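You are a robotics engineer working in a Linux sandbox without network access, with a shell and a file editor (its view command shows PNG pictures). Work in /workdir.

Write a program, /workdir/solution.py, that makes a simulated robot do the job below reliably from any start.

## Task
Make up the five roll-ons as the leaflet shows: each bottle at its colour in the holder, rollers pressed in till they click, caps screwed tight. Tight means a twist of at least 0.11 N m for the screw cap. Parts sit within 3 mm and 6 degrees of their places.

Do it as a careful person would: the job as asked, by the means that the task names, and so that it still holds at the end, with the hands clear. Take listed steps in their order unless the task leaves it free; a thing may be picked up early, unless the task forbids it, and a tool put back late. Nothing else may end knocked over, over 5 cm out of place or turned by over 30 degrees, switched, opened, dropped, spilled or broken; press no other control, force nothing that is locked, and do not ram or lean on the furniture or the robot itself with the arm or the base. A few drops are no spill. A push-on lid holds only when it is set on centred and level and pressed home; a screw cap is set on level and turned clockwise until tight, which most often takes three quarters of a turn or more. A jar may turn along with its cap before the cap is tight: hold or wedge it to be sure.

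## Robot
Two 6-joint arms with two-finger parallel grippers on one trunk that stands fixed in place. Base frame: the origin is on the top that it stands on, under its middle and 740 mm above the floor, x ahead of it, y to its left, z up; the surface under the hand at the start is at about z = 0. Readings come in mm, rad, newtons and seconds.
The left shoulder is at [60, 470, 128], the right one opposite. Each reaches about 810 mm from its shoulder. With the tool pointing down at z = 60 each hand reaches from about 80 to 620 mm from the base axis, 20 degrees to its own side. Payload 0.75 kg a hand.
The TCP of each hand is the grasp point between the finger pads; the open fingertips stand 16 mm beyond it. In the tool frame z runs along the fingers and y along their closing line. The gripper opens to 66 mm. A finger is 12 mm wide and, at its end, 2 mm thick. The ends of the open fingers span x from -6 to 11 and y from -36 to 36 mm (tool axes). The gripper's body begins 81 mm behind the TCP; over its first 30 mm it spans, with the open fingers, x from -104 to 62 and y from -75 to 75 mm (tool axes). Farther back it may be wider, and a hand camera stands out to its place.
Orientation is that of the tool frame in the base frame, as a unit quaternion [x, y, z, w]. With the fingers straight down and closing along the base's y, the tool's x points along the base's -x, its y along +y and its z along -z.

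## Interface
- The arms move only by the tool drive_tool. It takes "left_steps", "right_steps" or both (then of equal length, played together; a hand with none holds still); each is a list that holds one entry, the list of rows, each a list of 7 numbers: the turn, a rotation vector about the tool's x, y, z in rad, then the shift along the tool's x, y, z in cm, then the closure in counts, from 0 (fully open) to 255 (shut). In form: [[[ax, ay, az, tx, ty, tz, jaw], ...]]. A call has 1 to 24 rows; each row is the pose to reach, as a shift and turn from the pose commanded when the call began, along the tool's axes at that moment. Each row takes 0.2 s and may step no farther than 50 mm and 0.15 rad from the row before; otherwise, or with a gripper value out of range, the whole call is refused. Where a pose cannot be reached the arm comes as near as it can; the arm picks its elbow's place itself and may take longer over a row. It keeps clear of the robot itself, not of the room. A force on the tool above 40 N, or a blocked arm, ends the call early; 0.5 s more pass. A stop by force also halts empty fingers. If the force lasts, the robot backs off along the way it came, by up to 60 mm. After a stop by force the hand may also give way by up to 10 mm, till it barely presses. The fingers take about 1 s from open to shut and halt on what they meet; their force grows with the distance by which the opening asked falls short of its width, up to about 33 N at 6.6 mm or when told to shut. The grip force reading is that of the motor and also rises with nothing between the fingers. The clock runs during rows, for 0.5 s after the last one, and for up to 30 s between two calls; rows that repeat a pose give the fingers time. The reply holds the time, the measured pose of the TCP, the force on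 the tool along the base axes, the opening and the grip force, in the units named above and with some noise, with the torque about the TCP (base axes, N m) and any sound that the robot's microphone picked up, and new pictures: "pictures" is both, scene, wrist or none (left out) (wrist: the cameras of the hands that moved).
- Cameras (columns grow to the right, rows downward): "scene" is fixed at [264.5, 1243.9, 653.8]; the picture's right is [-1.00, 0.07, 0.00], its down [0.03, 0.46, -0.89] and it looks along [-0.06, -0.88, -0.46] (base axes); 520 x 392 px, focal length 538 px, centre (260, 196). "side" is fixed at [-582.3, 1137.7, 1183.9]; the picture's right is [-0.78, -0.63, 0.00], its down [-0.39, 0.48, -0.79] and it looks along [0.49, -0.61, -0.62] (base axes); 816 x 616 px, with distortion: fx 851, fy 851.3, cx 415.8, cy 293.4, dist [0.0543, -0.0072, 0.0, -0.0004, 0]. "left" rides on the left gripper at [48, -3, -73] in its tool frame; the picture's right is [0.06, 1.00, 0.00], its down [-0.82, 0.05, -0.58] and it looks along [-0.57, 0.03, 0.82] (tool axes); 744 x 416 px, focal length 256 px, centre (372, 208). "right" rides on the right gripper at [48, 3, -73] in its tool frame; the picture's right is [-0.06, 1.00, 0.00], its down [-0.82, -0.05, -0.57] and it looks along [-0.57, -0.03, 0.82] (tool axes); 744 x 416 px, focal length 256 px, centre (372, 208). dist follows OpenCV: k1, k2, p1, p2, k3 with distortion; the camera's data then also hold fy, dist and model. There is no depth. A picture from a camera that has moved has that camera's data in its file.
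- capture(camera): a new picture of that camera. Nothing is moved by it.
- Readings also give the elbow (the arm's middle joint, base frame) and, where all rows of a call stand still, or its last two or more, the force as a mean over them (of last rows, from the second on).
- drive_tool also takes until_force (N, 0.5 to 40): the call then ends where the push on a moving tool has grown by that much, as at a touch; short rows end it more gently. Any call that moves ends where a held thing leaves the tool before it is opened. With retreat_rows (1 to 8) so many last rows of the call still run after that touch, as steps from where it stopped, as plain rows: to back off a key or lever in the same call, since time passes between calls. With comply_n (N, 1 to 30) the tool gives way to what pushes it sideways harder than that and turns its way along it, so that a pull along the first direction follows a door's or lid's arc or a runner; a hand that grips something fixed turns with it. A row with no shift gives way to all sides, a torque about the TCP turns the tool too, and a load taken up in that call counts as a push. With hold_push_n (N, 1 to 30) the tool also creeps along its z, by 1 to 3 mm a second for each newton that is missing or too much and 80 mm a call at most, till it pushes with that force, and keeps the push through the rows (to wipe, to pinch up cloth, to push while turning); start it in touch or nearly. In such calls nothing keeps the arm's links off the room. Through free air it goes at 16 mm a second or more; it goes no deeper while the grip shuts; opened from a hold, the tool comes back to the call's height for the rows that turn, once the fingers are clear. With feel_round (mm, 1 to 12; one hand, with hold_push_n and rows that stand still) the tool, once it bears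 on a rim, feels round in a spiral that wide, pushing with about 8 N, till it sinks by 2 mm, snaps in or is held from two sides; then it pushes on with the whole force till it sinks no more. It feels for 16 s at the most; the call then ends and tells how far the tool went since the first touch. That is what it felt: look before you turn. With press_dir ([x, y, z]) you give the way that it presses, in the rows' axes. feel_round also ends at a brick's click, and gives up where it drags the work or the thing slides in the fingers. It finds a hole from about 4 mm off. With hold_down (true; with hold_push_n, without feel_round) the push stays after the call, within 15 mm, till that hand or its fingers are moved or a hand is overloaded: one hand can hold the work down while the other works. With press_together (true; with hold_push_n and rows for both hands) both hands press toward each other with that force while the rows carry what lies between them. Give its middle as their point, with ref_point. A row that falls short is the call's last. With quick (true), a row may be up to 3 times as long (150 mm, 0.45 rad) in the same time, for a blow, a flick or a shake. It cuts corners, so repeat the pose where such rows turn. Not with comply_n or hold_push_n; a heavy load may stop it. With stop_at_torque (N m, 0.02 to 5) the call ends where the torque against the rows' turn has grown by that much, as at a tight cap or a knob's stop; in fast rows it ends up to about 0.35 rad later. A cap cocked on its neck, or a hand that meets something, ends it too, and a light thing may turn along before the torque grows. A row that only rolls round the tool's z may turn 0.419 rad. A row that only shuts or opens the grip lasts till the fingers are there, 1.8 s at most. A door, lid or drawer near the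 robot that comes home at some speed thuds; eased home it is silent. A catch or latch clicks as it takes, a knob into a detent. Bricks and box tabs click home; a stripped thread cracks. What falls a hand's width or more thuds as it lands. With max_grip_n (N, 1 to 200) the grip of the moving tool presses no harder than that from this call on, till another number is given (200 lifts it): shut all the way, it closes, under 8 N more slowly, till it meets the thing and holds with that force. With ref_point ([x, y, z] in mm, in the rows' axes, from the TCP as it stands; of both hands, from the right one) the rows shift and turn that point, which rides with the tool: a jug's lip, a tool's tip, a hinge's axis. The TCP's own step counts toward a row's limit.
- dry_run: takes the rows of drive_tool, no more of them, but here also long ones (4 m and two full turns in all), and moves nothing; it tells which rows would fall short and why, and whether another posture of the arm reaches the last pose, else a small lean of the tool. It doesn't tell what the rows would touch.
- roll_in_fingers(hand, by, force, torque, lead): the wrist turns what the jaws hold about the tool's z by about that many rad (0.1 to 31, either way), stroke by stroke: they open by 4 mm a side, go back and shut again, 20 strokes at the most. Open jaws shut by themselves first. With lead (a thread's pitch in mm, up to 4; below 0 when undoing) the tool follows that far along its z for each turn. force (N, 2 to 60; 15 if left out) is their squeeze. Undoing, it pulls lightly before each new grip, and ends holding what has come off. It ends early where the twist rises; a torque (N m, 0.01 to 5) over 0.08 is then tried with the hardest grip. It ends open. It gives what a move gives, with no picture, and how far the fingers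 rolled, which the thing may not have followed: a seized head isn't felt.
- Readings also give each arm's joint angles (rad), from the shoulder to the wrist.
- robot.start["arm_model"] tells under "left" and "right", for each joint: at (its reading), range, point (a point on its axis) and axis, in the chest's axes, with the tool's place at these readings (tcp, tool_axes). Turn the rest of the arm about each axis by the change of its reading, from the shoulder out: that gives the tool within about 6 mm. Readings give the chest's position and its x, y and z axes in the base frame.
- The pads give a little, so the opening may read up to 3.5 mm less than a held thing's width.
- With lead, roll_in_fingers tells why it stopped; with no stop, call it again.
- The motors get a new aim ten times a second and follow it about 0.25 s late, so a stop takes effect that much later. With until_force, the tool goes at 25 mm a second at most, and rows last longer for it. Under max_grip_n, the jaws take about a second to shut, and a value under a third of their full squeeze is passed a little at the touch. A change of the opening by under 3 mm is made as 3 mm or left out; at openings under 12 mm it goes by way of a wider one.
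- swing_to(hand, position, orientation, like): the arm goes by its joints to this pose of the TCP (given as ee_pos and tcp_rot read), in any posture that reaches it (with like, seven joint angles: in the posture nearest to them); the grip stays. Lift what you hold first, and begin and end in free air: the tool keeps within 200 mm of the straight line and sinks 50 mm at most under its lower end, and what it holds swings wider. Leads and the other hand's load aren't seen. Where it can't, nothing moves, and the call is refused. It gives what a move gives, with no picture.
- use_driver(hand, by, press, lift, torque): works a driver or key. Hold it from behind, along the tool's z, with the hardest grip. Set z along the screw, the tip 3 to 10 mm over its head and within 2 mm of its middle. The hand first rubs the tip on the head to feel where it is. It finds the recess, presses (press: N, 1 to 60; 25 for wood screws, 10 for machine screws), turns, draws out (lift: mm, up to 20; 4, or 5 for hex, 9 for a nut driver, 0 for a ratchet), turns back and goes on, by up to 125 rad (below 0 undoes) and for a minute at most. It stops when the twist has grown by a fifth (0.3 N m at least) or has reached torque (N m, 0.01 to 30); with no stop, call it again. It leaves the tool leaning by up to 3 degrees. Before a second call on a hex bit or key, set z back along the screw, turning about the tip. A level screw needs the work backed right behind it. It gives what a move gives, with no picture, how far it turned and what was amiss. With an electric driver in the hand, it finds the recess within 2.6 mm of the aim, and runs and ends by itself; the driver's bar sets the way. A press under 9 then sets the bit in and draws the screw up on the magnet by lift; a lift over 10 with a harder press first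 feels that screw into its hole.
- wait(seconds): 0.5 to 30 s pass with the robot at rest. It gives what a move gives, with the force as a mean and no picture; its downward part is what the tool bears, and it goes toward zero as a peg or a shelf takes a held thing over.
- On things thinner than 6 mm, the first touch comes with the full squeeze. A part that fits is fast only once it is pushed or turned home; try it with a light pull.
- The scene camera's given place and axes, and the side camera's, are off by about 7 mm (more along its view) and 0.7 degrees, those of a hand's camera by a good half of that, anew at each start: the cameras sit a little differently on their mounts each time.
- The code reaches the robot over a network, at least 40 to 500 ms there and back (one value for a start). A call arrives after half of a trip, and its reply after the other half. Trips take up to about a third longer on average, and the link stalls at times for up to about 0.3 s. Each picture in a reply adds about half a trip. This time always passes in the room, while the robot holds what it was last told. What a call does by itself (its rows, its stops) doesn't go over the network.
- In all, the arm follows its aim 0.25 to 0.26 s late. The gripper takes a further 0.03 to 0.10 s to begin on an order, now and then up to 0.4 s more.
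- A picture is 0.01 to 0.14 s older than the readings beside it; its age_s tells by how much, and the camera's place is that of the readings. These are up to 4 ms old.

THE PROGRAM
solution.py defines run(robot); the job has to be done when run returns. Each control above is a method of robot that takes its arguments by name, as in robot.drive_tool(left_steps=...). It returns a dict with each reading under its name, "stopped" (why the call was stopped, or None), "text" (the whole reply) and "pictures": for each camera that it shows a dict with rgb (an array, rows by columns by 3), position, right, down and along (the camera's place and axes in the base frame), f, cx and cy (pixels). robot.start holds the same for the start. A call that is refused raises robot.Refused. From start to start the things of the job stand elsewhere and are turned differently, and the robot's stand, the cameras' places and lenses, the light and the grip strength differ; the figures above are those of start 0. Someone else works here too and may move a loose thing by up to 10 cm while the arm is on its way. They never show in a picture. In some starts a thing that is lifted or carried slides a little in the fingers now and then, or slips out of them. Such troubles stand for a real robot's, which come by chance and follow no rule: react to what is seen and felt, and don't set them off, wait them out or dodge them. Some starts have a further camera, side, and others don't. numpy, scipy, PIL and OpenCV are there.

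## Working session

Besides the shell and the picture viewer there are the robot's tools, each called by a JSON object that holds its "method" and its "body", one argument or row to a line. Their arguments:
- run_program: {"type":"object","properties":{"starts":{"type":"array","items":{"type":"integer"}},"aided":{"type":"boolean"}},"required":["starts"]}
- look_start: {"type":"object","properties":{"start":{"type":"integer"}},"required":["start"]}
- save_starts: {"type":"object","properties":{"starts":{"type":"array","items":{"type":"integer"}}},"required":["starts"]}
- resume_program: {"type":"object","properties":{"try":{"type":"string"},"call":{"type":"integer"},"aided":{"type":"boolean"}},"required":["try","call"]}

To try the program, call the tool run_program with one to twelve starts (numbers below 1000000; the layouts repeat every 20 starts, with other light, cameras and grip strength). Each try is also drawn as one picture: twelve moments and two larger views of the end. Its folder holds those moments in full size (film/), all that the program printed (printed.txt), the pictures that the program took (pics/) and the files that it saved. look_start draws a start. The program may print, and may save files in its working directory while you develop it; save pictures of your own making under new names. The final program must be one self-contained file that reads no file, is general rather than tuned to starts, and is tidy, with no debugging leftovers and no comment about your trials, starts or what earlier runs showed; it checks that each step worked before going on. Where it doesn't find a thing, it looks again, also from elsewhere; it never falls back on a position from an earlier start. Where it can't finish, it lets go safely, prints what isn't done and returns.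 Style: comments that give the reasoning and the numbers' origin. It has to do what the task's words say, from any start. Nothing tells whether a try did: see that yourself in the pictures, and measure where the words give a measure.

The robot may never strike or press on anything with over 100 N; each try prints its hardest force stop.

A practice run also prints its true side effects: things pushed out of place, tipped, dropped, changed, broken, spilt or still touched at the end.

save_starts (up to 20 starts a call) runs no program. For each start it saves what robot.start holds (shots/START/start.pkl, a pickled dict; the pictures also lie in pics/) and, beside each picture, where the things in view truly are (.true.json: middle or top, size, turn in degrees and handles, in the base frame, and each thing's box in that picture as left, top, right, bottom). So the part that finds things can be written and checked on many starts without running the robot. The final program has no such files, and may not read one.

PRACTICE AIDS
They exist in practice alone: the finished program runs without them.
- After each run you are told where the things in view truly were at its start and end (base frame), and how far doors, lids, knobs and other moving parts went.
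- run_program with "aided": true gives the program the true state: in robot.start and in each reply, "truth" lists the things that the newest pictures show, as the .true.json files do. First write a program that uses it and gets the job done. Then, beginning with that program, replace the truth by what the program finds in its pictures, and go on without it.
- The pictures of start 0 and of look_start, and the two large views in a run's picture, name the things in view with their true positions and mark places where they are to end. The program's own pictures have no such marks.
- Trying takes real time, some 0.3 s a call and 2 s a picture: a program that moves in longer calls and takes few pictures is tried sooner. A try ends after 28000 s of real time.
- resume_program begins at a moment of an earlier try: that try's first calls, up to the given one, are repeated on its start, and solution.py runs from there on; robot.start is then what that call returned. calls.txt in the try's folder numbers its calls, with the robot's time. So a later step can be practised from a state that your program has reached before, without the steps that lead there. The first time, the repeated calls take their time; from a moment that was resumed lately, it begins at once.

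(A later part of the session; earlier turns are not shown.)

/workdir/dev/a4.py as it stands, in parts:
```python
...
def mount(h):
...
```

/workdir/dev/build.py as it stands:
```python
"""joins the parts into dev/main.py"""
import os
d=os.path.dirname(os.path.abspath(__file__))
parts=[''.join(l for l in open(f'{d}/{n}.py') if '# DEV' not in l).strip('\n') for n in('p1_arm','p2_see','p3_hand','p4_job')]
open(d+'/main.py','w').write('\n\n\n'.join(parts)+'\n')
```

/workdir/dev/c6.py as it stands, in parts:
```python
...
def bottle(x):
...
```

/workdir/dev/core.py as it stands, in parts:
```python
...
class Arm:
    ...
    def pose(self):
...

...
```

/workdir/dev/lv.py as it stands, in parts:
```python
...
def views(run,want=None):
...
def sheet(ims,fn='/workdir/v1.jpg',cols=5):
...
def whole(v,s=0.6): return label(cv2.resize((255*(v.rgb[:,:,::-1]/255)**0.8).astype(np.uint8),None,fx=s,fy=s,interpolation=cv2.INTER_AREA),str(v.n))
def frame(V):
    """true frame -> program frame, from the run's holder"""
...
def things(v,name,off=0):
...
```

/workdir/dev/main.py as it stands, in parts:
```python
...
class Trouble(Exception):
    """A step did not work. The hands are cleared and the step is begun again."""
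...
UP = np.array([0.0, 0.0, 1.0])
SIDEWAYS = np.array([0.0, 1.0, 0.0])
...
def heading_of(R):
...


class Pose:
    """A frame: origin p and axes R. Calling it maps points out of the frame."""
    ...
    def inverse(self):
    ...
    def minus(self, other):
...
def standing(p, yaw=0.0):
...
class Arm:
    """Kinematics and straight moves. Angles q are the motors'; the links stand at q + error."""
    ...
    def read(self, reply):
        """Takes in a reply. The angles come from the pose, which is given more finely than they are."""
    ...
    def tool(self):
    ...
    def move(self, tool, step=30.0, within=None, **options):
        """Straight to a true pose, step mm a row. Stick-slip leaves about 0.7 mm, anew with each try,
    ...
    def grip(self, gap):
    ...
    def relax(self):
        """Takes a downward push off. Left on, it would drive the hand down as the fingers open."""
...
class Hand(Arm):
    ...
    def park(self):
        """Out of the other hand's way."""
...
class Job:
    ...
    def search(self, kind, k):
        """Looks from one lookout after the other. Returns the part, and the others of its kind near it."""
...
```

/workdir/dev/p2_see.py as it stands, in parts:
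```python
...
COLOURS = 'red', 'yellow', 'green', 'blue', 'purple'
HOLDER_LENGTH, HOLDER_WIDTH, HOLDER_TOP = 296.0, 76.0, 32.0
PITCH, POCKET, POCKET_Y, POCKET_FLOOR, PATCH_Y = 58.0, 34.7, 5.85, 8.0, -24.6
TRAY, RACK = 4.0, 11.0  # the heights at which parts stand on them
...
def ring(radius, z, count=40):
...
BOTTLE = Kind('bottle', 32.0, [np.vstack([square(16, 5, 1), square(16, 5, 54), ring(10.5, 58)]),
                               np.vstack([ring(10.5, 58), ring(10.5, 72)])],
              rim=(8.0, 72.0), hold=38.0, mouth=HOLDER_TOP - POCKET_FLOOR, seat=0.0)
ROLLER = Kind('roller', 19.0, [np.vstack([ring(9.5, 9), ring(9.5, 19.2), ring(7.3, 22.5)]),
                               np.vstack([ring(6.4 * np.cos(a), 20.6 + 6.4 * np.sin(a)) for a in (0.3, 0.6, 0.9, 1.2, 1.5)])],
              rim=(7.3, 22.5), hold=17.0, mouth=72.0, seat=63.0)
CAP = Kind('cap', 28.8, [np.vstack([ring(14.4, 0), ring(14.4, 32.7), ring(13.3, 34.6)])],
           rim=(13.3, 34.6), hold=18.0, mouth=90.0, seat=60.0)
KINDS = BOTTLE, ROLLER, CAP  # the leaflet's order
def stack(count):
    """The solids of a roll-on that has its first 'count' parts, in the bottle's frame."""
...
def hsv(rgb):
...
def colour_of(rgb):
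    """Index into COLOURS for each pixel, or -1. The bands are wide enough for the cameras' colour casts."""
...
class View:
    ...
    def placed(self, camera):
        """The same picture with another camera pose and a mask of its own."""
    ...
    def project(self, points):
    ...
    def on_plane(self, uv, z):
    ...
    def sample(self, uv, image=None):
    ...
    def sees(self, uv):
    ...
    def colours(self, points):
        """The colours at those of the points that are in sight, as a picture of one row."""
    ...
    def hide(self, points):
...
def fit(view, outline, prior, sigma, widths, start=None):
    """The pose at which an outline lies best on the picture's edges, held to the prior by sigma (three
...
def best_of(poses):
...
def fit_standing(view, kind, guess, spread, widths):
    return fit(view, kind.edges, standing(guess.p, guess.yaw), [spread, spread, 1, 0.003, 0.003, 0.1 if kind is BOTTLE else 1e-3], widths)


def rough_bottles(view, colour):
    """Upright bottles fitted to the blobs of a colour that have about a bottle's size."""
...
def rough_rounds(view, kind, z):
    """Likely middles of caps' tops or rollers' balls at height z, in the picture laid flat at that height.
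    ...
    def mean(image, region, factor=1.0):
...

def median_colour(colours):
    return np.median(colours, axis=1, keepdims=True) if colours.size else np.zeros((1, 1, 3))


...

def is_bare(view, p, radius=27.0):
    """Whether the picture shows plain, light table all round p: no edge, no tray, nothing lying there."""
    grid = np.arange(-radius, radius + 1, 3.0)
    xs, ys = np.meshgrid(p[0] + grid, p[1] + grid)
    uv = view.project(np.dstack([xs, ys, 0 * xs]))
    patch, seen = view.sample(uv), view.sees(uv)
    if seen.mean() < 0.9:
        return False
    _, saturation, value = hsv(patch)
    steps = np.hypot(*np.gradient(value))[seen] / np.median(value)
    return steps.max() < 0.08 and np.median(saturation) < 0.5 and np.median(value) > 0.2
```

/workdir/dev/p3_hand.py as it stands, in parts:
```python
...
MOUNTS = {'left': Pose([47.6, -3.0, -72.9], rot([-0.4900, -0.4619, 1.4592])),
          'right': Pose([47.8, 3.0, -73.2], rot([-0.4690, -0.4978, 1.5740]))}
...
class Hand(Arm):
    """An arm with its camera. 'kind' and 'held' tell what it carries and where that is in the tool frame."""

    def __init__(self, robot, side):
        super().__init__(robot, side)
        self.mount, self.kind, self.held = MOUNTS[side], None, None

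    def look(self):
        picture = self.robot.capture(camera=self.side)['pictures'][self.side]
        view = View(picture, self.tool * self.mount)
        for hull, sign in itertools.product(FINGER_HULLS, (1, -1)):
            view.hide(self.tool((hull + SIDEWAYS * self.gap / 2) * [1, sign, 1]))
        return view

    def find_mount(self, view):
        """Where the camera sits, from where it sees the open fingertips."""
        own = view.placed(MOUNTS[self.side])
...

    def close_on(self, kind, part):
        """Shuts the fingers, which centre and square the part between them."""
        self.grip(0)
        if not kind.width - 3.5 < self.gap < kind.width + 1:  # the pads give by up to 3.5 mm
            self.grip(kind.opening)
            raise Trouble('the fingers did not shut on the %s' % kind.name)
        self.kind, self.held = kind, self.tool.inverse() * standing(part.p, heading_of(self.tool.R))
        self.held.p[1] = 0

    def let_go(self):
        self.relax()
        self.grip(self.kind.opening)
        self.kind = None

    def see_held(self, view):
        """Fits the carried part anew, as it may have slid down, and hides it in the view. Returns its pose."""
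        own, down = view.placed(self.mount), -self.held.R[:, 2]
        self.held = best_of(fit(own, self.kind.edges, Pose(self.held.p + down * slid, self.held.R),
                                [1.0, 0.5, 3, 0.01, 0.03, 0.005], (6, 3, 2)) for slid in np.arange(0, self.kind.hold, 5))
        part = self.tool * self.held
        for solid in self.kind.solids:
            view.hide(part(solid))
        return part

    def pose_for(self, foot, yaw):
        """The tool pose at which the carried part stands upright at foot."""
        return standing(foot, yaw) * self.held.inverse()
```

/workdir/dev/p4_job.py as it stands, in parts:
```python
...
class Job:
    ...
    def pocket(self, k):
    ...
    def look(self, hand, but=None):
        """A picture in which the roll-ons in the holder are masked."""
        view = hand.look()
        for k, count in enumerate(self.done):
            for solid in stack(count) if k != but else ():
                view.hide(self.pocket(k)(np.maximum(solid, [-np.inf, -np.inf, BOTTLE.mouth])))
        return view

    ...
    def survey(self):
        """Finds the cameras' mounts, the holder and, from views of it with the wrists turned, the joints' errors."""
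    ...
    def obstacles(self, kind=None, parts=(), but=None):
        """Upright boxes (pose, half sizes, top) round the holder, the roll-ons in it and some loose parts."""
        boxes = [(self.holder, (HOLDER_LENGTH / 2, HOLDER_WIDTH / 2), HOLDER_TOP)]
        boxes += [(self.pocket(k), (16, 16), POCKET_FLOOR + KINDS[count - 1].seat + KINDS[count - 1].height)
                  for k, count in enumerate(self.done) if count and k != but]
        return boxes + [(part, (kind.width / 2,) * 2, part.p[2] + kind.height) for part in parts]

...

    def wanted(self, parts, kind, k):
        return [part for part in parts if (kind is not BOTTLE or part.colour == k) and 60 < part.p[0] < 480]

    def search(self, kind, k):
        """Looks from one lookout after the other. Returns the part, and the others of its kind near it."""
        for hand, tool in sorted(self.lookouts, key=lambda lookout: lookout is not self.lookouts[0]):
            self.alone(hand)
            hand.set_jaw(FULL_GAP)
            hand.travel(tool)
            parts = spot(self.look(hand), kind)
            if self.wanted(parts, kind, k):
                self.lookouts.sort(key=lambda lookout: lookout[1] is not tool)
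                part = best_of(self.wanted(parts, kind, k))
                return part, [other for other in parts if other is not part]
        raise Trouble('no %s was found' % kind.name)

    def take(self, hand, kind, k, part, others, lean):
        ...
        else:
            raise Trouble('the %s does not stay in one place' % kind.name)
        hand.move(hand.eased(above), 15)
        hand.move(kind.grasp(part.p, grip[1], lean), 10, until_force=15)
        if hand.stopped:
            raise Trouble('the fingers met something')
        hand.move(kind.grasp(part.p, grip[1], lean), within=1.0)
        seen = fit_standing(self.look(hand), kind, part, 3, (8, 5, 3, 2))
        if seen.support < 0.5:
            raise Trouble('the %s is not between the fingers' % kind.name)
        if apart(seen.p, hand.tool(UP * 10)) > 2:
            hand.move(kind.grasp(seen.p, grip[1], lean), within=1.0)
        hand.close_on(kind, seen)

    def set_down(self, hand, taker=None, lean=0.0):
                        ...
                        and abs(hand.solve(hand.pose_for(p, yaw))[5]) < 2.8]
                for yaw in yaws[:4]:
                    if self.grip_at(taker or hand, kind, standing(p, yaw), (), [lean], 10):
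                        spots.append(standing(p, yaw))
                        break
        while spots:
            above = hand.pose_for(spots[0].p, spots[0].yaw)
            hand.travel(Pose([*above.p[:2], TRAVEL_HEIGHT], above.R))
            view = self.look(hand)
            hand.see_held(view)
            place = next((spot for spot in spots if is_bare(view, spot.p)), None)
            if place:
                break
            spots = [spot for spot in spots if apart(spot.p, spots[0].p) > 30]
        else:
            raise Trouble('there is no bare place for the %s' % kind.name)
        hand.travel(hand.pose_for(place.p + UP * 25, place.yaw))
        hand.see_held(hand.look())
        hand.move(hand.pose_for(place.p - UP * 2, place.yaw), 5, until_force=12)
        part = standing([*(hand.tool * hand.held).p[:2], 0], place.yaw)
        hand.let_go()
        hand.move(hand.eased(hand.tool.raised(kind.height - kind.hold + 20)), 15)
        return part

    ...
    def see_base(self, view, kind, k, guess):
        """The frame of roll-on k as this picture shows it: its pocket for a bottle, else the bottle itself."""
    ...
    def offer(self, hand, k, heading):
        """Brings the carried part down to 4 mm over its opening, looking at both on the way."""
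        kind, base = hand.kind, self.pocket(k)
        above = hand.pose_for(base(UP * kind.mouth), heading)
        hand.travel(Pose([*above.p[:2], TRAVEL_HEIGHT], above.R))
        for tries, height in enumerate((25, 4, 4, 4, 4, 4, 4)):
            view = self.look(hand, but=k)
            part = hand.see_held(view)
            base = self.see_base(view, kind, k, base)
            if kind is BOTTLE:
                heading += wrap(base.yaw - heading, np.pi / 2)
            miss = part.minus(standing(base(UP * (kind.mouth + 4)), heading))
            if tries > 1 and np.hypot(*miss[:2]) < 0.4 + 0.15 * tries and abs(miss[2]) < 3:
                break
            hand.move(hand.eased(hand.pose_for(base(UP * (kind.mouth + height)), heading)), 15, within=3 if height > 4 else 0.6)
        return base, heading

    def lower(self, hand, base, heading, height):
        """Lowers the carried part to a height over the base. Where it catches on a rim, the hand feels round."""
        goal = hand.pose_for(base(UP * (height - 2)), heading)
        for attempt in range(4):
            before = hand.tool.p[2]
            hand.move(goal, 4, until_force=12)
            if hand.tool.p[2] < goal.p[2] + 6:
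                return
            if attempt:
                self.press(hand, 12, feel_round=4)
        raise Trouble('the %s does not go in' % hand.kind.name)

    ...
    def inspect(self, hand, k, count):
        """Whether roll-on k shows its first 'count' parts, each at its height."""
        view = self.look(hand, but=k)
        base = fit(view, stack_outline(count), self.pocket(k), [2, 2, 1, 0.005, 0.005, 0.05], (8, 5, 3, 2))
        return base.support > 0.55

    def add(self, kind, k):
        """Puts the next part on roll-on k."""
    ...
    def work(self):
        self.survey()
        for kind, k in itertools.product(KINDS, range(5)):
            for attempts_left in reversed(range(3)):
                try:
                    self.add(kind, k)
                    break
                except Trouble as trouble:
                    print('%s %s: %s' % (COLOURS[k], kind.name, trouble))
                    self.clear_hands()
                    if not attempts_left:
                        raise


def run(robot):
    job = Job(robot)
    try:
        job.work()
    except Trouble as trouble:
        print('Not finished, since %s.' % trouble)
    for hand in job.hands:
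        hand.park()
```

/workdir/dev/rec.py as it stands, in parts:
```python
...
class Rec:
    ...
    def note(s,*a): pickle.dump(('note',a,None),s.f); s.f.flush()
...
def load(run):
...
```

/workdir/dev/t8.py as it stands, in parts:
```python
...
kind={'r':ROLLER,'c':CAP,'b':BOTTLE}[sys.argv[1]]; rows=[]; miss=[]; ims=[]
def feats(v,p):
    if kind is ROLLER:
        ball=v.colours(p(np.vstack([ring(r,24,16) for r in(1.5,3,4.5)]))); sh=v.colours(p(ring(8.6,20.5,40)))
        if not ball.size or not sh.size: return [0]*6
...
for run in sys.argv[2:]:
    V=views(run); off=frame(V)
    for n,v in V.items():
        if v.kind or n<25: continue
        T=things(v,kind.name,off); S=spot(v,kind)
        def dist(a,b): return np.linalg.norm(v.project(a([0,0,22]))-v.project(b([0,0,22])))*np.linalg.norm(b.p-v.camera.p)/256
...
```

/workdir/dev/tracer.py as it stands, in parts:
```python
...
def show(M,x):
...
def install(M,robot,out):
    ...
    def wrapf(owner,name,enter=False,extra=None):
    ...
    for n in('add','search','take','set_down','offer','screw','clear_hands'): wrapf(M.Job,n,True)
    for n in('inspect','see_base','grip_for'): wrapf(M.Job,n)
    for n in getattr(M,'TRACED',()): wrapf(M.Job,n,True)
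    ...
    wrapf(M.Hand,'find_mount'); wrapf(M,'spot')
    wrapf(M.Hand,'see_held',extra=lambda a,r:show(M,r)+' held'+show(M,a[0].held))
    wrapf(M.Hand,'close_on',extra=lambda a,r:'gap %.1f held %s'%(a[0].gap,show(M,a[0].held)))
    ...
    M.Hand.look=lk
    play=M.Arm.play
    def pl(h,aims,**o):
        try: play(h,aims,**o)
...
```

View /workdir/v1.jpg

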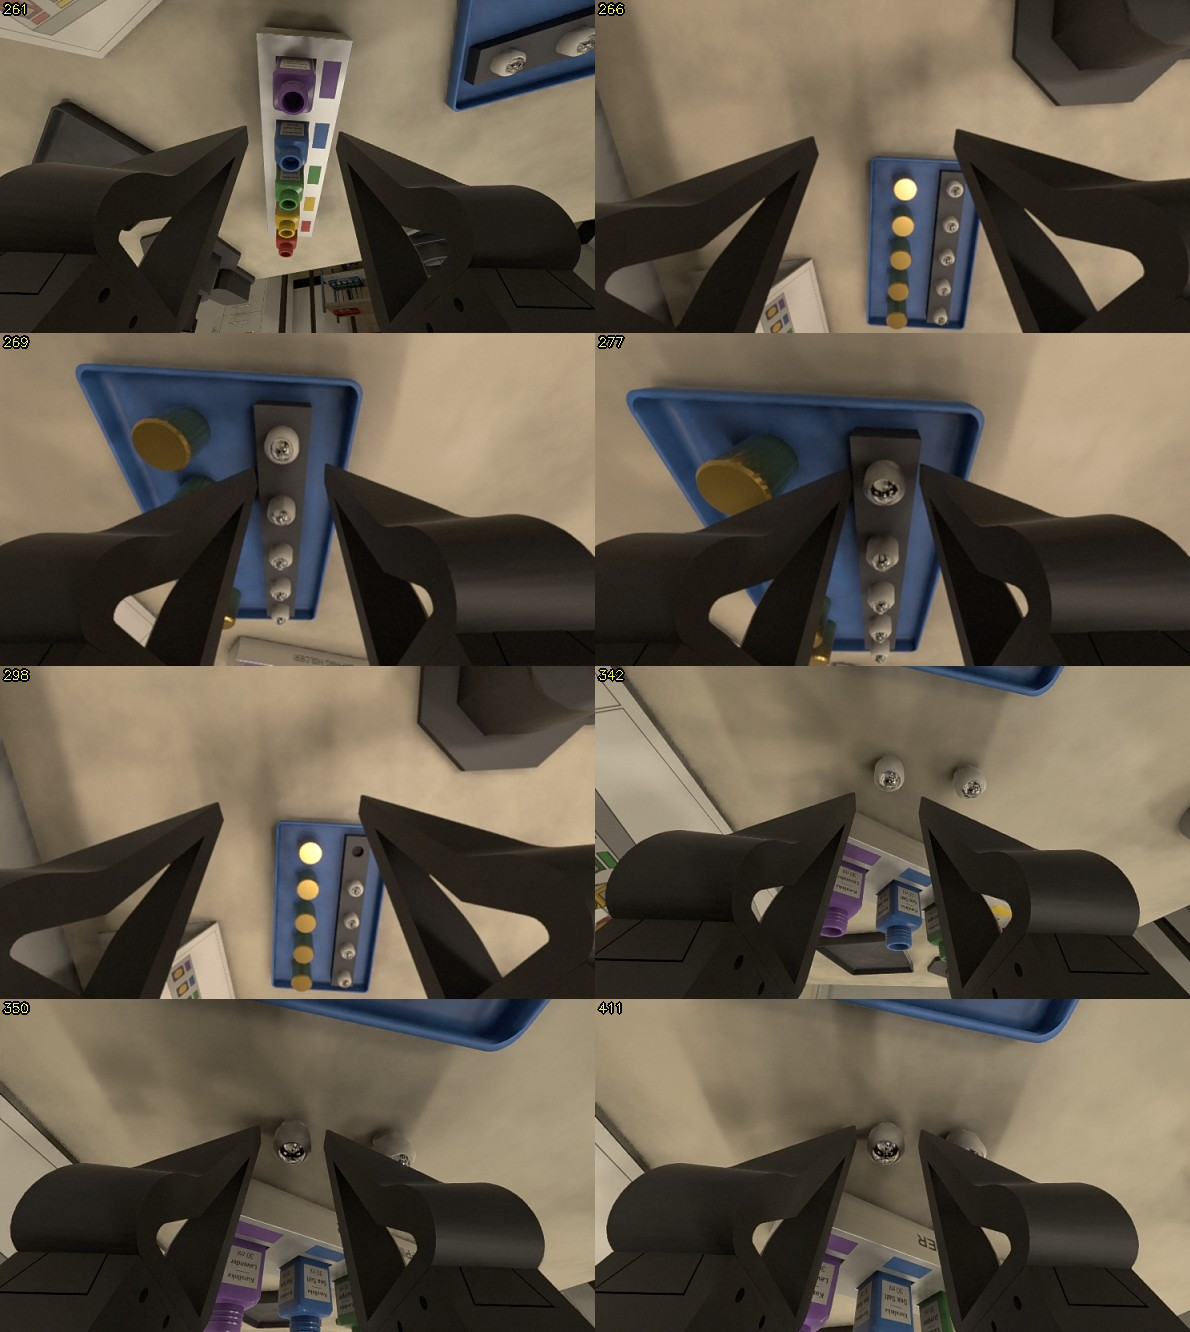

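```bash
cd /workdir/dev; python - <<'E'
import re
s=open('p2_see.py').read()
a=s.index('def median_colour'); b=s.index('def is_bare')
s=s[:a]+'''def on_blue_tray(view, p):
    """Whether the blue within 45 mm of p lies round it, and not only to one side."""
    around = np.vstack([ring(radius, TRAY, 60) for radius in range(15, 46, 5)]) + [p[0], p[1], 0]
    uv = view.project(around)
    blue = np.float32(around[view.sees(uv) & (colour_of(view.sample(uv[None]))[0] == COLOURS.index('blue')), :2])
    return len(blue) > 10 and cv2.pointPolygonTest(cv2.convexHull(blue), (float(p[0]), float(p[1])), True) > -3


def looks_like(view, kind, pose):
    """Whether the colours within a fitted outline are the part's: a cap's top is gold; a roller is grey all
    over, and its ball is as bright as its shoulder but mottled, unlike a hole or a glare."""
    if kind is BOTTLE:
        return True
    radii, z = ((3, 7, 11), kind.height) if kind is CAP else ((1.5, 3, 4.5), 24)
    top, shoulder = view.colours(pose(np.vstack([ring(r, z, 16) for r in radii]))), view.colours(pose(ring(8.6, 20.5)))
    if top.size < 100 or not shoulder.size:
        return False
    hue, saturation, _ = np.median(hsv(top), axis=(1, 2))
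    if kind is CAP:
        return 25 < hue < 65 and saturation > 0.3
    light = top.max(-1)
    return (max(saturation, np.median(hsv(shoulder)[1])) < 0.45 and light.std() > 0.14 * light.mean()
            and np.median(light) > 0.65 * np.median(shoulder.max(-1)))


def spot(view, kind):
    """The parts of a kind that stand in the picture, each with its colour if it is a bottle."""
    if kind is BOTTLE:
        mark, rough = 40.0, [(pose.p + UP * 40, pose.yaw, k) for k in range(5) for pose in rough_bottles(view, k)]
    else:
        mark = 34.0 if kind is CAP else 22.0
        rough = [(p, 0.0, None) for p in rough_rounds(view, kind, mark + TRAY)]
    parts = []
    for p, yaw, colour in rough:
        foot = TRAY / 2 if kind is BOTTLE else 0.0 if not on_blue_tray(view, p) else RACK if kind is ROLLER else TRAY
        part = fit_standing(view, kind, standing(view.on_plane(view.project(p), foot + mark)[0] - UP * mark, yaw), 2, (4, 3, 2))
        part.colour = colour
        if part.support > 0.45 and looks_like(view, kind, part):
            parts.append(part)
    return parts


'''+s[b:]
s=s.replace("[spread, spread, 1, 0.003, 0.003, 0.1 if kind is BOTTLE else 1e-3], widths)","[spread, spread, 1.5, 0.003, 0.003, 0.1 if kind is BOTTLE else 1e-3], widths)")
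open('p2_see.py','w').write(s)
t=open('t8.py').read()
t=t.replace("def feats","def median_colour(c): return np.median(c,axis=1,keepdims=True) if c.size else np.zeros((1,1,3))\ndef feats")
t=t.replace("T=things(v,kind.name,off);","hide_holder(v,H); T=things(v,kind.name,off);").replace("off=frame(V)","off=frame(V); H=holder_of(run)")
open('t8.py','w').write(t)
open('lv.py','a').write('''
def holder_of(run):
    import re
    l=[l for l in open(glob.glob(f'/workdir/runs/{run}*')[0]+'/trace.txt') if 'calibrate' in l][-1]
    x,y,z,a=map(float,re.search(r'<(\\S+) (\\S+) (\\S+) y(\\S+?)>',l).groups())
    return standing([x,y,0],np.radians(a))
def hide_holder(v,H):
    v.hide(H([[x*148,y*38,z] for x in(1,-1) for y in(1,-1) for z in(0,32)]))
    for t in v.truth:
        if t['foot_top_z'][0]>6 and 'bottle' in t['name']:
            k=int(round(H.inverse()(np.array(t['centre']))[0]/58))
            for s in stack(2): v.hide((H*Pose([k*58,POCKET_Y,8]))(s))
''')
E
python build.py; python t8.py r 021_start0 021_start3; cp ../v1.jpg ../v2.jpg; python t8.py c 021_start0 021_start3;  python t8.py b 021_start0 021_start3
```

```text
missed [('021_start0', 261, array([250. , -84.5,  11. ])), ('021_start0', 266, array([ 245. , -132.5,   11. ])), ('021_start0', 298, array([ 245. , -132.5,   11. ])), ('021_start0', 313, array([ 245. , -132.5,   11. ])), ('021_start0', 377, array([ 244. , -134.5,   11. ])), ('021_start0', 433, array([ 245. , -134.5,   11. ])), ('021_start0', 455, array([ 245. , -134.5,   11. ])), ('021_start0', 466, array([ 245. , -134.5,   11. ]))]
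true 95
[[0.46 0.   0.7  0.15 0.04 0.04 0.32 0.15]
 [0.48 0.01 0.74 0.16 0.05 0.05 0.38 0.18]
 [0.54 0.16 0.84 0.19 0.06 0.05 0.43 0.27]
 [0.76 0.45 1.01 0.29 0.24 0.22 0.61 0.5 ]
 [0.89 0.8  1.28 0.46 0.29 0.28 0.75 0.76]
 [0.92 0.96 1.42 0.58 0.31 0.33 0.83 0.87]
 [0.98 0.99 2.18 0.74 0.36 0.38 0.89 0.95]]
false 12
[[0.47 0.29 0.71 0.14 0.05 0.13 0.31 0.14]
 [0.47 0.29 0.83 0.14 0.11 0.19 0.32 0.15]
 [0.48 0.29 1.09 0.14 0.23 0.32 0.32 0.17]
 [0.5  0.38 1.3  0.18 0.29 0.35 0.48 0.28]
 [0.58 0.81 1.34 0.25 0.38 0.43 0.84 0.57]
 [0.59 0.82 1.43 0.25 0.41 0.53 0.84 0.99]
 [0.59 0.82 1.48 0.25 0.42 0.58 0.84 1.2 ]]
foot 021_start0 269 [ 292.  -282.5    4. ] [ 287.3 -284.3    1.3]
foot 021_start0 271 [ 292.  -282.5    4. ] [ 287.5 -284.4    0.7]
foot 021_start0 307 [ 302.  -186.5    4. ] [ 298.5 -188.3    1.2]
foot 021_start0 307 [ 297.  -234.5    4. ] [ 293.1 -236.9    1.2]
foot 021_start0 318 [ 297.  -234.5    4. ] [ 293.1 -236.3    0.9]
foot 021_start0 384 [ 301.  -188.5    4. ] [ 297.7 -190.5    1.5]
missed [('021_start0', 266, array([ 307. , -138.5,    4. ])), ('021_start0', 298, array([ 307. , -138.5,    4. ])), ('021_start0', 313, array([ 307. , -138.5,    4. ])), ('021_start0', 377, array([ 306. , -140.5,    4. ])), ('021_start0', 433, array([ 306. , -140.5,    4. ])), ('021_start0', 455, array([ 306. , -140.5,    4. ])), ('021_start0', 466, array([ 306. , -140.5,    4. ]))]
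true 76
[[0.54 0.27 0.36 0.34 0.23 0.   0.   0.  ]
 [0.66 0.27 0.36 0.37 0.24 0.   0.   0.  ]
 [0.75 0.35 0.37 0.58 0.25 0.01 0.   0.  ]
 [0.87 0.49 0.37 0.66 0.32 0.05 0.   0.  ]
 [0.91 0.61 0.47 0.78 0.89 0.08 0.   0.  ]
 [0.92 0.72 0.56 0.79 1.   0.1  0.   0.  ]
 [0.95 0.75 0.6  0.8  1.   0.14 0.   0.  ]]
false 8
[[0.49 0.32 0.27 0.96 0.08 0.51 0.   0.  ]
 [0.49 0.32 0.29 0.96 0.09 0.55 0.   0.  ]
 [0.49 0.32 0.31 0.96 0.09 0.63 0.   0.  ]
 [0.53 0.52 0.38 0.97 0.21 0.83 0.   0.  ]
 [0.62 0.88 0.42 0.99 0.27 0.91 0.   0.  ]
 [0.63 0.95 0.42 0.99 0.27 0.92 0.   0.  ]
 [0.63 0.99 0.43 0.99 0.27 0.93 0.   0.  ]]Traceback (most recent call last):
  File "/workdir/dev/t8.py", line 21, in <module>
    rows.append([ok,t.p[2] if ok else -1,p.p[2],p.support,apart(p.p,v.camera.p)/v.camera.p[2],*feats(v,p)])
                                                                                               ~~~~~^^^^^
  File "/workdir/dev/t8.py", line 12, in feats
    return [h.item()/100,s.item(),val.item(),np.subtract(*np.percentile(top.max(-1),[75,25]))/np.median(top.max(-1)),0,0]
                                                          ~~~~~~~~~~~~~^^^^^^^^^^^^^^^^^^^^^
    return _quantile_unchecked(
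        a, q, axis, out, overwrite_input, method, keepdims, weights)
    return _ureduce(a,
                    func=_quantile_ureduce_func,
    ...<5 lines>...
                    overwrite_input=overwrite_input,
                    method=method)
    r = func(a, **kwargs)
    result = _quantile(arr,
                       quantiles=q,
    ...<2 lines>...
                       out=out,
                       weights=wgt)
    slices_having_nans = np.isnan(arr[-1, ...])
                                  ~~~^^^^^^^^^
IndexError: index -1 is out of bounds for axis 0 with size 0
```

View /workdir/v2.jpg

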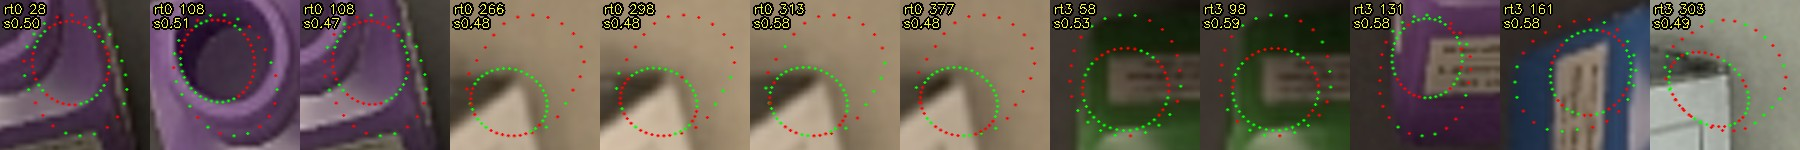

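```bash
cd /workdir/dev; python - <<'E'
s=open('p2_see.py').read()
s=s.replace('''    hue, saturation, _ = np.median(hsv(top), axis=(1, 2))
    if kind is CAP:
        return 25 < hue < 65 and saturation > 0.3
    light = top.max(-1)
''','''    (hue, saturation, _), light = np.median(hsv(top), axis=(1, 2)), top.max(-1)
    if kind is CAP:
        return 25 < hue < 65 and saturation > 0.3 and np.ptp(np.percentile(light, [25, 75])) < 0.35 * np.median(light)
''').replace("a cap's top is gold;","a cap's top is plain gold;")
open('p2_see.py','w').write(s)

s=open('p3_hand.py').read()
a=s.index('    def close_on'); b=s.index('    def pose_for')
s=s[:a]+'''    def close_on(self, kind, part):
        """Shuts the fingers, which centre and square the part between them."""
        self.grip(0)
        if not kind.width - 3.5 < self.gap < kind.width + 1:  # the pads give by up to 3.5 mm
            self.grip(kind.opening)
            raise Trouble('the fingers did not shut on the %s' % kind.name)
        self.gripped = self.tool.inverse() * standing(part.p, heading_of(self.tool.R))
        self.gripped.p[1] = 0
        self.kind, self.held = kind, self.gripped

    def let_go(self):
        self.relax()
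        kind, self.kind = self.kind, None
        self.grip(kind.opening)

    def see_held(self, view):
        """Fits the carried part anew, as it may have slid down, and hides it in the view."""
        own, down = view.placed(self.mount), -self.gripped.R[:, 2]
        slid = (self.held.p - self.gripped.p) @ down
        slides = slid + np.r_[0, np.arange(-3, self.kind.hold - slid, 2.5)]
        fits = [fit(own, self.kind.edges, Pose(self.gripped.p + down * slide, self.gripped.R),
                    [1.0, 0.5, 1.5, 0.01, 0.02, 0.005], (5, 3, 2)) for slide in slides]
        best = max(fits, key=lambda pose: pose.support)
        self.held = best if best.support > fits[0].support + 0.08 else fits[0]
        for solid in self.kind.solids:
            view.hide((self.tool * self.held)(solid))

'''+s[b:]
s=s.replace('''        self.mount, self.kind, self.held = MOUNTS[side], None, None

''','''        self.mount, self.kind, self.gripped, self.held = MOUNTS[side], None, None, None

    def play(self, aims, **options):
        super().play(aims, **options)
        if self.kind and self.gap < self.kind.width - 6:
            kind, self.kind = self.kind, None
            raise Trouble('the %s slipped out of the fingers' % kind.name)

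''').replace('''            view.hide(self.tool((hull + SIDEWAYS * self.gap / 2) * [1, sign, 1]))
        return view
''','''            view.hide(self.tool((hull + SIDEWAYS * self.gap / 2) * [1, sign, 1]))
        if self.kind:
            self.see_held(view)
        return view
''').replace("""'kind' and 'held' tell what it carries and where that is in the tool frame.""","""'kind' tells what it carries; 'gripped' and 'held' are that part's poses in
    the tool frame when it was taken and when it was last seen.""")
open('p3_hand.py','w').write(s)

s=open('p4_job.py').read()
s=s.replace('''        boxes += [(self.pocket(k), (16, 16), POCKET_FLOOR + KINDS[count - 1].seat + KINDS[count - 1].height)
                  for k, count in enumerate(self.done) if count and k != but]
''','''        boxes += [(self.pocket(k), (np.abs(solid[:, 0]).max(),) * 2, POCKET_FLOOR + solid[:, 2].max())
                  for k, count in enumerate(self.done) if k != but for solid in stack(count)]
''')
s=s.replace('''    def wanted(self, parts, kind, k):
        return [part for part in parts if (kind is not BOTTLE or part.colour == k) and 60 < part.p[0] < 480]
''','''    def loose_parts(self, hand, kind):
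        """The parts of a kind that the hand's camera sees standing outside the holder."""
        view = self.look(hand)
        view.hide(self.holder(list(itertools.product(*np.outer([HOLDER_LENGTH, HOLDER_WIDTH], [-0.5, 0.5]), (0, HOLDER_TOP)))))
        return spot(view, kind)

    @staticmethod
    def wanted(parts, kind, k, support):
        return [part for part in parts if (kind is not BOTTLE or part.colour == k) and part.support > support and 60 < part.p[0] < 480]
''')
s=s.replace('''        for hand, tool in sorted(self.lookouts, key=lambda lookout: lookout is not self.lookouts[0]):''','''        for hand, tool in self.lookouts:''')
s=s.replace('''            parts = spot(self.look(hand), kind)
            if self.wanted(parts, kind, k):
                self.lookouts.sort(key=lambda lookout: lookout[1] is not tool)
                part = best_of(self.wanted(parts, kind, k))
''','''            parts = self.loose_parts(hand, kind)
            if self.wanted(parts, kind, k, 0.62):
                self.lookouts.sort(key=lambda lookout: lookout[1] is not tool)
                part = best_of(self.wanted(parts, kind, k, 0.62))
''')
s=s.replace('''            parts = spot(self.look(hand), kind)
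            if not self.wanted(parts, kind, k):
                raise Trouble('the %s is no longer there' % kind.name)
            part = min(self.wanted(parts, kind, k), key''','''            parts = self.loose_parts(hand, kind)
            if not self.wanted(parts, kind, k, 0.5):
                raise Trouble('the %s is no longer there' % kind.name)
            part = min(self.wanted(parts, kind, k, 0.5), key''')
s=s.replace("if seen.support < 0.5:","if seen.support < 0.4:")
s=s.replace('''            view = self.look(hand)
            hand.see_held(view)
''','''            view = self.look(hand)
''').replace('''        hand.see_held(hand.look())
        hand.move(hand.pose_for(place.p - UP * 2, place.yaw), 5, until_force=12)''','''        hand.look()
        hand.move(hand.pose_for(place.p - UP * 4, place.yaw), 5, until_force=12)''')
s=s.replace('''            view = self.look(hand, but=k)
            part = hand.see_held(view)
            base = self.see_base(view, kind, k, base)
''','''            base = self.see_base(self.look(hand, but=k), kind, k, base)
''').replace("miss = part.minus(standing(","miss = (hand.tool * hand.held).minus(standing(")
s=s.replace("            before = hand.tool.p[2]\n","")
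s=s.replace('''        self.survey()
        for kind, k in itertools.product(KINDS, range(5)):
            for attempts_left in reversed(range(3)):''','''        for kind, k in itertools.product(KINDS, range(5)):
            if self.done[k] != KINDS.index(kind): continue
            for attempts_left in reversed(range(4)):''').replace('''        job.work()''','''        job.survey()
        job.work()''').replace("        return base.support > 0.55","        self.last = base\n        return base.support > 0.55")
open('p4_job.py','w').write(s)

s=open('tracer.py').read()
s=s.replace("extra=lambda a,r:show(M,r)+' held'+show(M,a[0].held))","extra=lambda a,r:show(M,a[0].tool*a[0].held)+' held'+show(M,a[0].held))")
s=s.replace("for n in('inspect','see_base','grip_for'): wrapf(M.Job,n)","for n in('see_base','grip_for'): wrapf(M.Job,n)\n    wrapf(M.Job,'inspect',extra=lambda a,r:'%s %s'%(r,show(M,a[0].last)))")
s=s.replace("    play=M.Arm.play\n","""    add=M.Job.add
    def ad(j,*a,**k):
        robot.note('state',robot.n,dict(done=list(j.done),holder=(j.holder.p,j.holder.R),hands=[(h.error,h.mount.p,h.mount.R,h.jaw) for h in j.hands])); return add(j,*a,**k)
    M.Job.add=ad
    play=M.Arm.play
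""")
s+='''
def restore(M,robot,run,call):
    """the Job as it stood at the last add() begun up to this call of a run"""
    from rec import load
    L=load(run); st=[k[2] for n,k,r in L if n=='note' and k[0]=='state' and k[1]<=call][-1]
    for key in('arm_model','chest position'): robot.start.setdefault(key,L[0][2][key])
    j=M.Job(robot); j.done=st['done']; j.holder=M.Pose(*st['holder'])
    for h,(e,p,R,jaw) in zip(j.hands,st['hands']): h.error,h.mount,h.jaw=e,M.Pose(p,R),jaw
    return j
'''
open('tracer.py','w').write(s)
E
python build.py; cat rec.py; grep calibrate ../runs/021_start0/trace.txt | tail -1; python - <<'E'
from rec import load
L=load('021_start0'); print(L[0][0],list(L[0][2])); 
L=load('020_start0'); print(L[0][0],list(L[0][2]))
E
sed -n 425,430p ../runs/021_start0/calls.txt | cut -c1-200
```

```text
"""dev: records every call and reply"""
import pickle,cv2,numpy as np,copy,time
def pack(r):
    r=dict(r)
    if 'pictures' in r:
        r['pictures']={c:{**p,'rgb':cv2.imencode('.png',p['rgb'])[1]} for c,p in r['pictures'].items()}
    return r
def unpack(p):
    p=dict(p)
    if p['rgb'].ndim<3: p['rgb']=cv2.imdecode(p['rgb'],1)
    return p
class Rec:
    def __init__(s,robot):
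        s._r=robot; s.start=robot.start; s.Refused=robot.Refused; s.f=open('log.pkl','wb'); s.n=0
        pickle.dump(('start',{},pack(robot.start)),s.f)
    def note(s,*a): pickle.dump(('note',a,None),s.f); s.f.flush()
    def __getattr__(s,name):
        fn=getattr(s._r,name)
        def call(**k):
            try: r=fn(**k)
            except s.Refused as e:
                pickle.dump(('refused',dict(k,name=name),str(e)),s.f); s.f.flush(); raise
            s.n+=1
            pickle.dump((name,k,pack(r)),s.f); s.f.flush()
            return r
        return call
def load(run):
    import glob
    if not run.endswith('.pkl'): run=glob.glob(f'/workdir/runs/{run}*')[0]+'/log.pkl'
    L=[]
    with open(run,'rb') as f:
        while True:
            try: L.append(pickle.load(f))
            except (EOFError,pickle.UnpicklingError): return L
  24 calibrate() -> [1.4 2.2 0.9 1.8 1.5 1.2 1.6 1.5] L[-11.  -4.  -1.  52.  22.   5.] R[  5.  -2.   6. -45.  71.  31.] <212.0 135.5 0.0 y-29>
start ['stopped', 'text', 'clock', 'left_ee_pos', 'left_tcp_rot', 'left_wrist_force', 'left_moment', 'left_finger_gap', 'left_grasp_force', 'left_joint angles', 'left_elbow', 'right_ee_pos', 'right_tcp_rot', 'right_wrist_force', 'right_moment', 'right_finger_gap', 'right_grasp_force', 'right_joint angles', 'right_elbow', 'chest position', 'chest axes', 'truth', 'pictures', 'arm_model']
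start ['stopped', 'text', 'clock', 'left_ee_pos', 'left_tcp_rot', 'left_wrist_force', 'left_moment', 'left_finger_gap', 'left_grasp_force', 'left_joint angles', 'left_elbow', 'right_ee_pos', 'right_tcp_rot', 'right_wrist_force', 'right_moment', 'right_finger_gap', 'right_grasp_force', 'right_joint angles', 'right_elbow', 'chest position', 'chest axes', 'taken', 'truth', 'pictures', 'arm_model']
425 567.5 s drive_tool
426 568.8 s drive_tool
427 569.9 s drive_tool
428 570.0 s capture
429 571.2 s drive_tool
430 576.3 s drive_tool
```

```bash
cd /workdir; cat > solution.py <<'E'
import sys
sys.path.insert(0,'/workdir/dev')
import main as M, tracer, numpy as np
from rec import load
def test(robot):
    j=M.Job(robot)
    notes=[k for n,k,r in load('021_start0') if n=='note' and k[0]=='view']
    for h,e in zip(j.hands,([-11,-4,-1,52,22,5],[5,-2,6,-45,71,31])):
        h.error=np.array(e)*1e-3; h.mount=M.Pose(*[k for k in notes if k[2]==h.side][-1][5])
    j.holder=M.standing([212.0,135.5,0],np.radians(-29.1)); j.done=[2,2,1,1,1]
    for k in (1,0):
        j.add(M.CAP,k)
    for h in j.hands: h.park()
def run(robot):
    tracer.go(M,robot,test)
E
```

```text
(no output)
```

{"method": "resume_program", "body": {
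  "try": "021_start0",
  "call": 428,
  "aided": true
}}

```text
start 0: the program crashed; ended at 596 s after 21 calls; force stops 0; side effects: none; picture: runs/022_start0/film.png
truly, at the start (base frame, mm): capping holder middle [218.0, 138.0, 16.0], turned -29.0 degrees; red scent bottle middle [330.0, 418.0, 40.0], turned -74.0 degrees; yellow scent bottle middle [312.0, 480.0, 40.0], turned -74.0 degrees; green scent bottle middle [278.0, 370.0, 40.0], turned -74.0 degrees; blue scent bottle middle [348.0, 357.0, 40.0], turned -74.0 degrees; purple scent bottle middle [260.0, 431.0, 40.0], turned -74.0 degrees; ball roller middle [256.0, -82.0, 24.0], turned -96.0 degrees; screw cap middle [318.0, -89.0, 21.0], turned -96.0 degrees; ball roller middle [251.0, -130.0, 24.0], turned -96.0 degrees; screw cap middle [313.0, -136.0, 21.0], turned -96.0 degrees; ball roller middle [246.0, -178.0, 24.0], turned -96.0 degrees; screw cap middle [308.0, -184.0, 21.0], turned -96.0 degrees; ball roller middle [242.0, -226.0, 24.0], turned -96.0 degrees; screw cap middle [303.0, -232.0, 21.0], turned -96.0 degrees; ball roller middle [237.0, -273.0, 24.0], turned -96.0 degrees; screw cap middle [298.0, -280.0, 21.0], turned -96.0 degrees
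truly, at the end (base frame, mm): capping holder middle [218.0, 138.0, 16.0], turned -29.0 degrees; red scent bottle middle [119.0, 200.0, 44.0], turned -28.0 degrees; yellow scent bottle middle [169.0, 172.0, 44.0], turned -28.0 degrees; green scent bottle middle [221.0, 143.0, 44.0], turned -29.0 degrees; blue scent bottle middle [272.0, 115.0, 44.0], turned -28.0 degrees; purple scent bottle middle [323.0, 89.0, 44.0], turned -29.0 degrees; ball roller middle [255.0, -84.0, 24.0], turned -96.0 degrees; screw cap middle [317.0, -90.0, 21.0], turned -96.0 degrees; ball roller middle [251.0, -132.0, 24.0], turned -96.0 degrees; screw cap middle [312.0, -138.0, 21.0], turned -96.0 degrees; ball roller middle [169.0, 172.0, 84.0], turned -126.0 degrees; screw cap middle [307.0, -186.0, 21.0], turned -96.0 degrees; ball roller middle [236.0, 3.0, 13.0], turned -96.0 degrees; screw cap middle [303.0, -234.0, 21.0], turned -96.0 degrees; ball roller middle [119.0, 200.0, 84.0], turned 32.0 degrees; screw cap middle [298.0, -281.0, 21.0], turned -96.0 degrees
Traceback (most recent call last):
  File "solution.py", line 15, in run
    tracer.go(M,robot,test)
    ~~~~~~~~~^^^^^^^^^^^^^^
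  File "/workdir/dev/tracer.py", line 61, in go
    try: (fn or M.run)(robot)
         ~~~~~~~~~~~~~^^^^^^^
  File "solution.py", line 12, in test
    j.add(M.CAP,k)
    ~~~~~^^^^^^^^^
  File "/workdir/dev/tracer.py", line 51, in ad
    robot.note('state',robot.n,dict(done=list(j.done),holder=(j.holder.p,j.holder.R),hands=[(h.error,h.mount.p,h.mount.R,h.jaw) for h in j.hands])); return add(j,*a,**k)
                                                                                                                                                            ~~~^^^^^^^^^^
  File "/workdir/dev/tracer.py", line 26, in w
    try: r=fn(*a,**k)
           ~~^^^^^^^^
  File "/workdir/dev/main.py", line 1098, in add
    self.take(min(takes)[2], kind, k, part, others, -min(takes)[0])
    ~~~~~~~~~^^^^^^^^^^^^^^^^^^^^^^^^^^^^^^^^^^^^^^^^^^^^^^^^^^^^^^
  File "/workdir/dev/tracer.py", line 26, in w
    try: r=fn(*a,**k)
           ~~^^^^^^^^
  File "/workdir/dev/main.py", line 941, in take
    raise Trouble('the %s does not stay in one place' % kind.name)
main.Trouble: the cap does not stay in one place
```

```bash
cd /workdir; cut -c1-250 runs/022_start0/trace.txt | head -20; cd dev; python - <<'E'
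from lv import *
V=views('022_start0')
sheet([whole(v,0.6) for v in V.values()],cols=3)
E
```

```text
   0 add(cap,1)
   0  search(cap,1)
   4   spot(cap) -> []
   6   spot(cap) -> [<284.7 -285.6 3.9 y0 s0.85 n63> <289.7 -237.7 3.8 y-0 s0.88 n67> <294.8 -190.2 4.2 y-0 s0.87 n67>]
   6  search -> [<289.7 -237.7 3.8 y-0 s0.88 n67> [<284.7 -285.6 3.9 y0 s0.85 n63> <294.8 -190.2 4.2 y-0 s0.87 n67>]]
   6  grip_for(L,cap,1) -> [-0.00 1.06]
   6  grip_for(R,cap,1) -> None
   6  take(R,cap,1,<289.7 -237.7 3.8 y-0 s0.88 n67>,-0.00)
   9   spot(cap) -> [<295.6 -191.2 3.5 y0 s0.82 n85> <300.8 -143.4 3.6 y0 s0.70 n69> <284.9 -286.9 3.2 y0 s0.87 n74>]
  13   spot(cap) -> [<301.4 -142.7 3.4 y-0 s0.84 n87> <306.5 -95.5 3.7 y0 s0.70 n68>]
  17   spot(cap) -> [<307.0 -95.2 4.0 y-0 s0.81 n83>]
  21   spot(cap) -> [<307.6 -95.0 4.4 y0 s0.85 n95>]
  21   !! take Trouble('the cap does not stay in one place')
  21  !! add Trouble('the cap does not stay in one place')
Traceback (most recent call last):
  File "/workdir/dev/tracer.py", line 61, in go
    try: (fn or M.run)(robot)
         ~~~~~~~~~~~~~^^^^^^^
  File "solution.py", line 12, in test
    j.add(M.CAP,k)
```

View /workdir/v1.jpg

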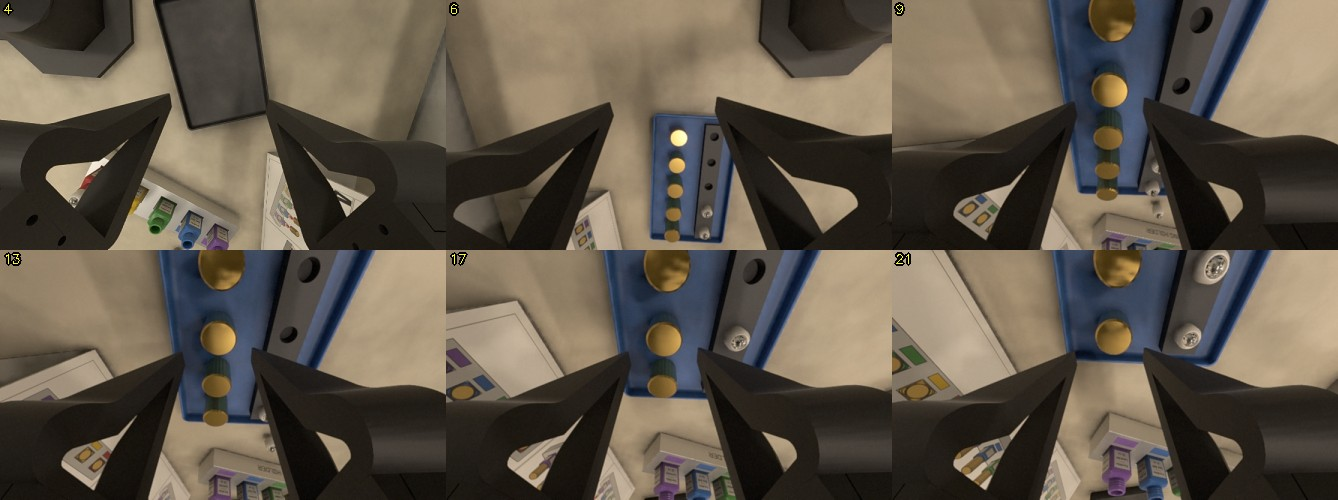

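```bash
cd /workdir/dev; python - <<'E'
s=open('p2_see.py').read()
a=s.index("    (hue, saturation, _), light"); b=s.index("def spot(view")
s=s[:a]+'''    hue, saturation, light = hsv(top)
    if kind is CAP:
        return np.mean((hue > 20) & (hue < 70) & (saturation > 0.3)) > 0.6
    return (max(np.median(saturation), np.median(hsv(shoulder)[1])) < 0.45 and light.std() > 0.14 * light.mean()
            and np.median(light) > 0.65 * np.median(hsv(shoulder)[2]))


'''+s[b:]
s=s.replace("a cap's top is plain gold;","a cap's top is gold;")
open('p2_see.py','w').write(s)
E
python build.py; python - <<'E'
from lv import *
import tracer
V=views('022_start0')
for n,v in V.items(): print(n,tracer.show(M,spot(v,CAP)))
E
```

```text
4 []
6 [<284.7 -285.6 3.9 y0 s0.85 n63> <289.7 -237.7 3.8 y-0 s0.88 n67> <294.8 -190.2 4.2 y-0 s0.87 n67>]
9 [<290.3 -238.8 2.8 y0 s0.79 n88> <295.6 -191.2 3.5 y0 s0.82 n85> <300.8 -143.4 3.6 y0 s0.70 n69> <284.9 -286.9 3.2 y0 s0.87 n74>]
13 [<296.2 -190.7 3.0 y-0 s0.79 n88> <301.4 -142.7 3.4 y-0 s0.84 n87> <306.5 -95.5 3.7 y0 s0.70 n68> <290.8 -238.8 3.4 y-0 s0.81 n67>]
17 [<302.0 -143.2 3.2 y-0 s0.81 n90> <307.0 -95.2 4.0 y-0 s0.81 n83> <296.6 -191.3 3.9 y-0 s0.83 n71>]
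21 [<307.6 -95.0 4.4 y0 s0.85 n95> <302.3 -143.2 4.3 y0 s0.78 n62>]
```

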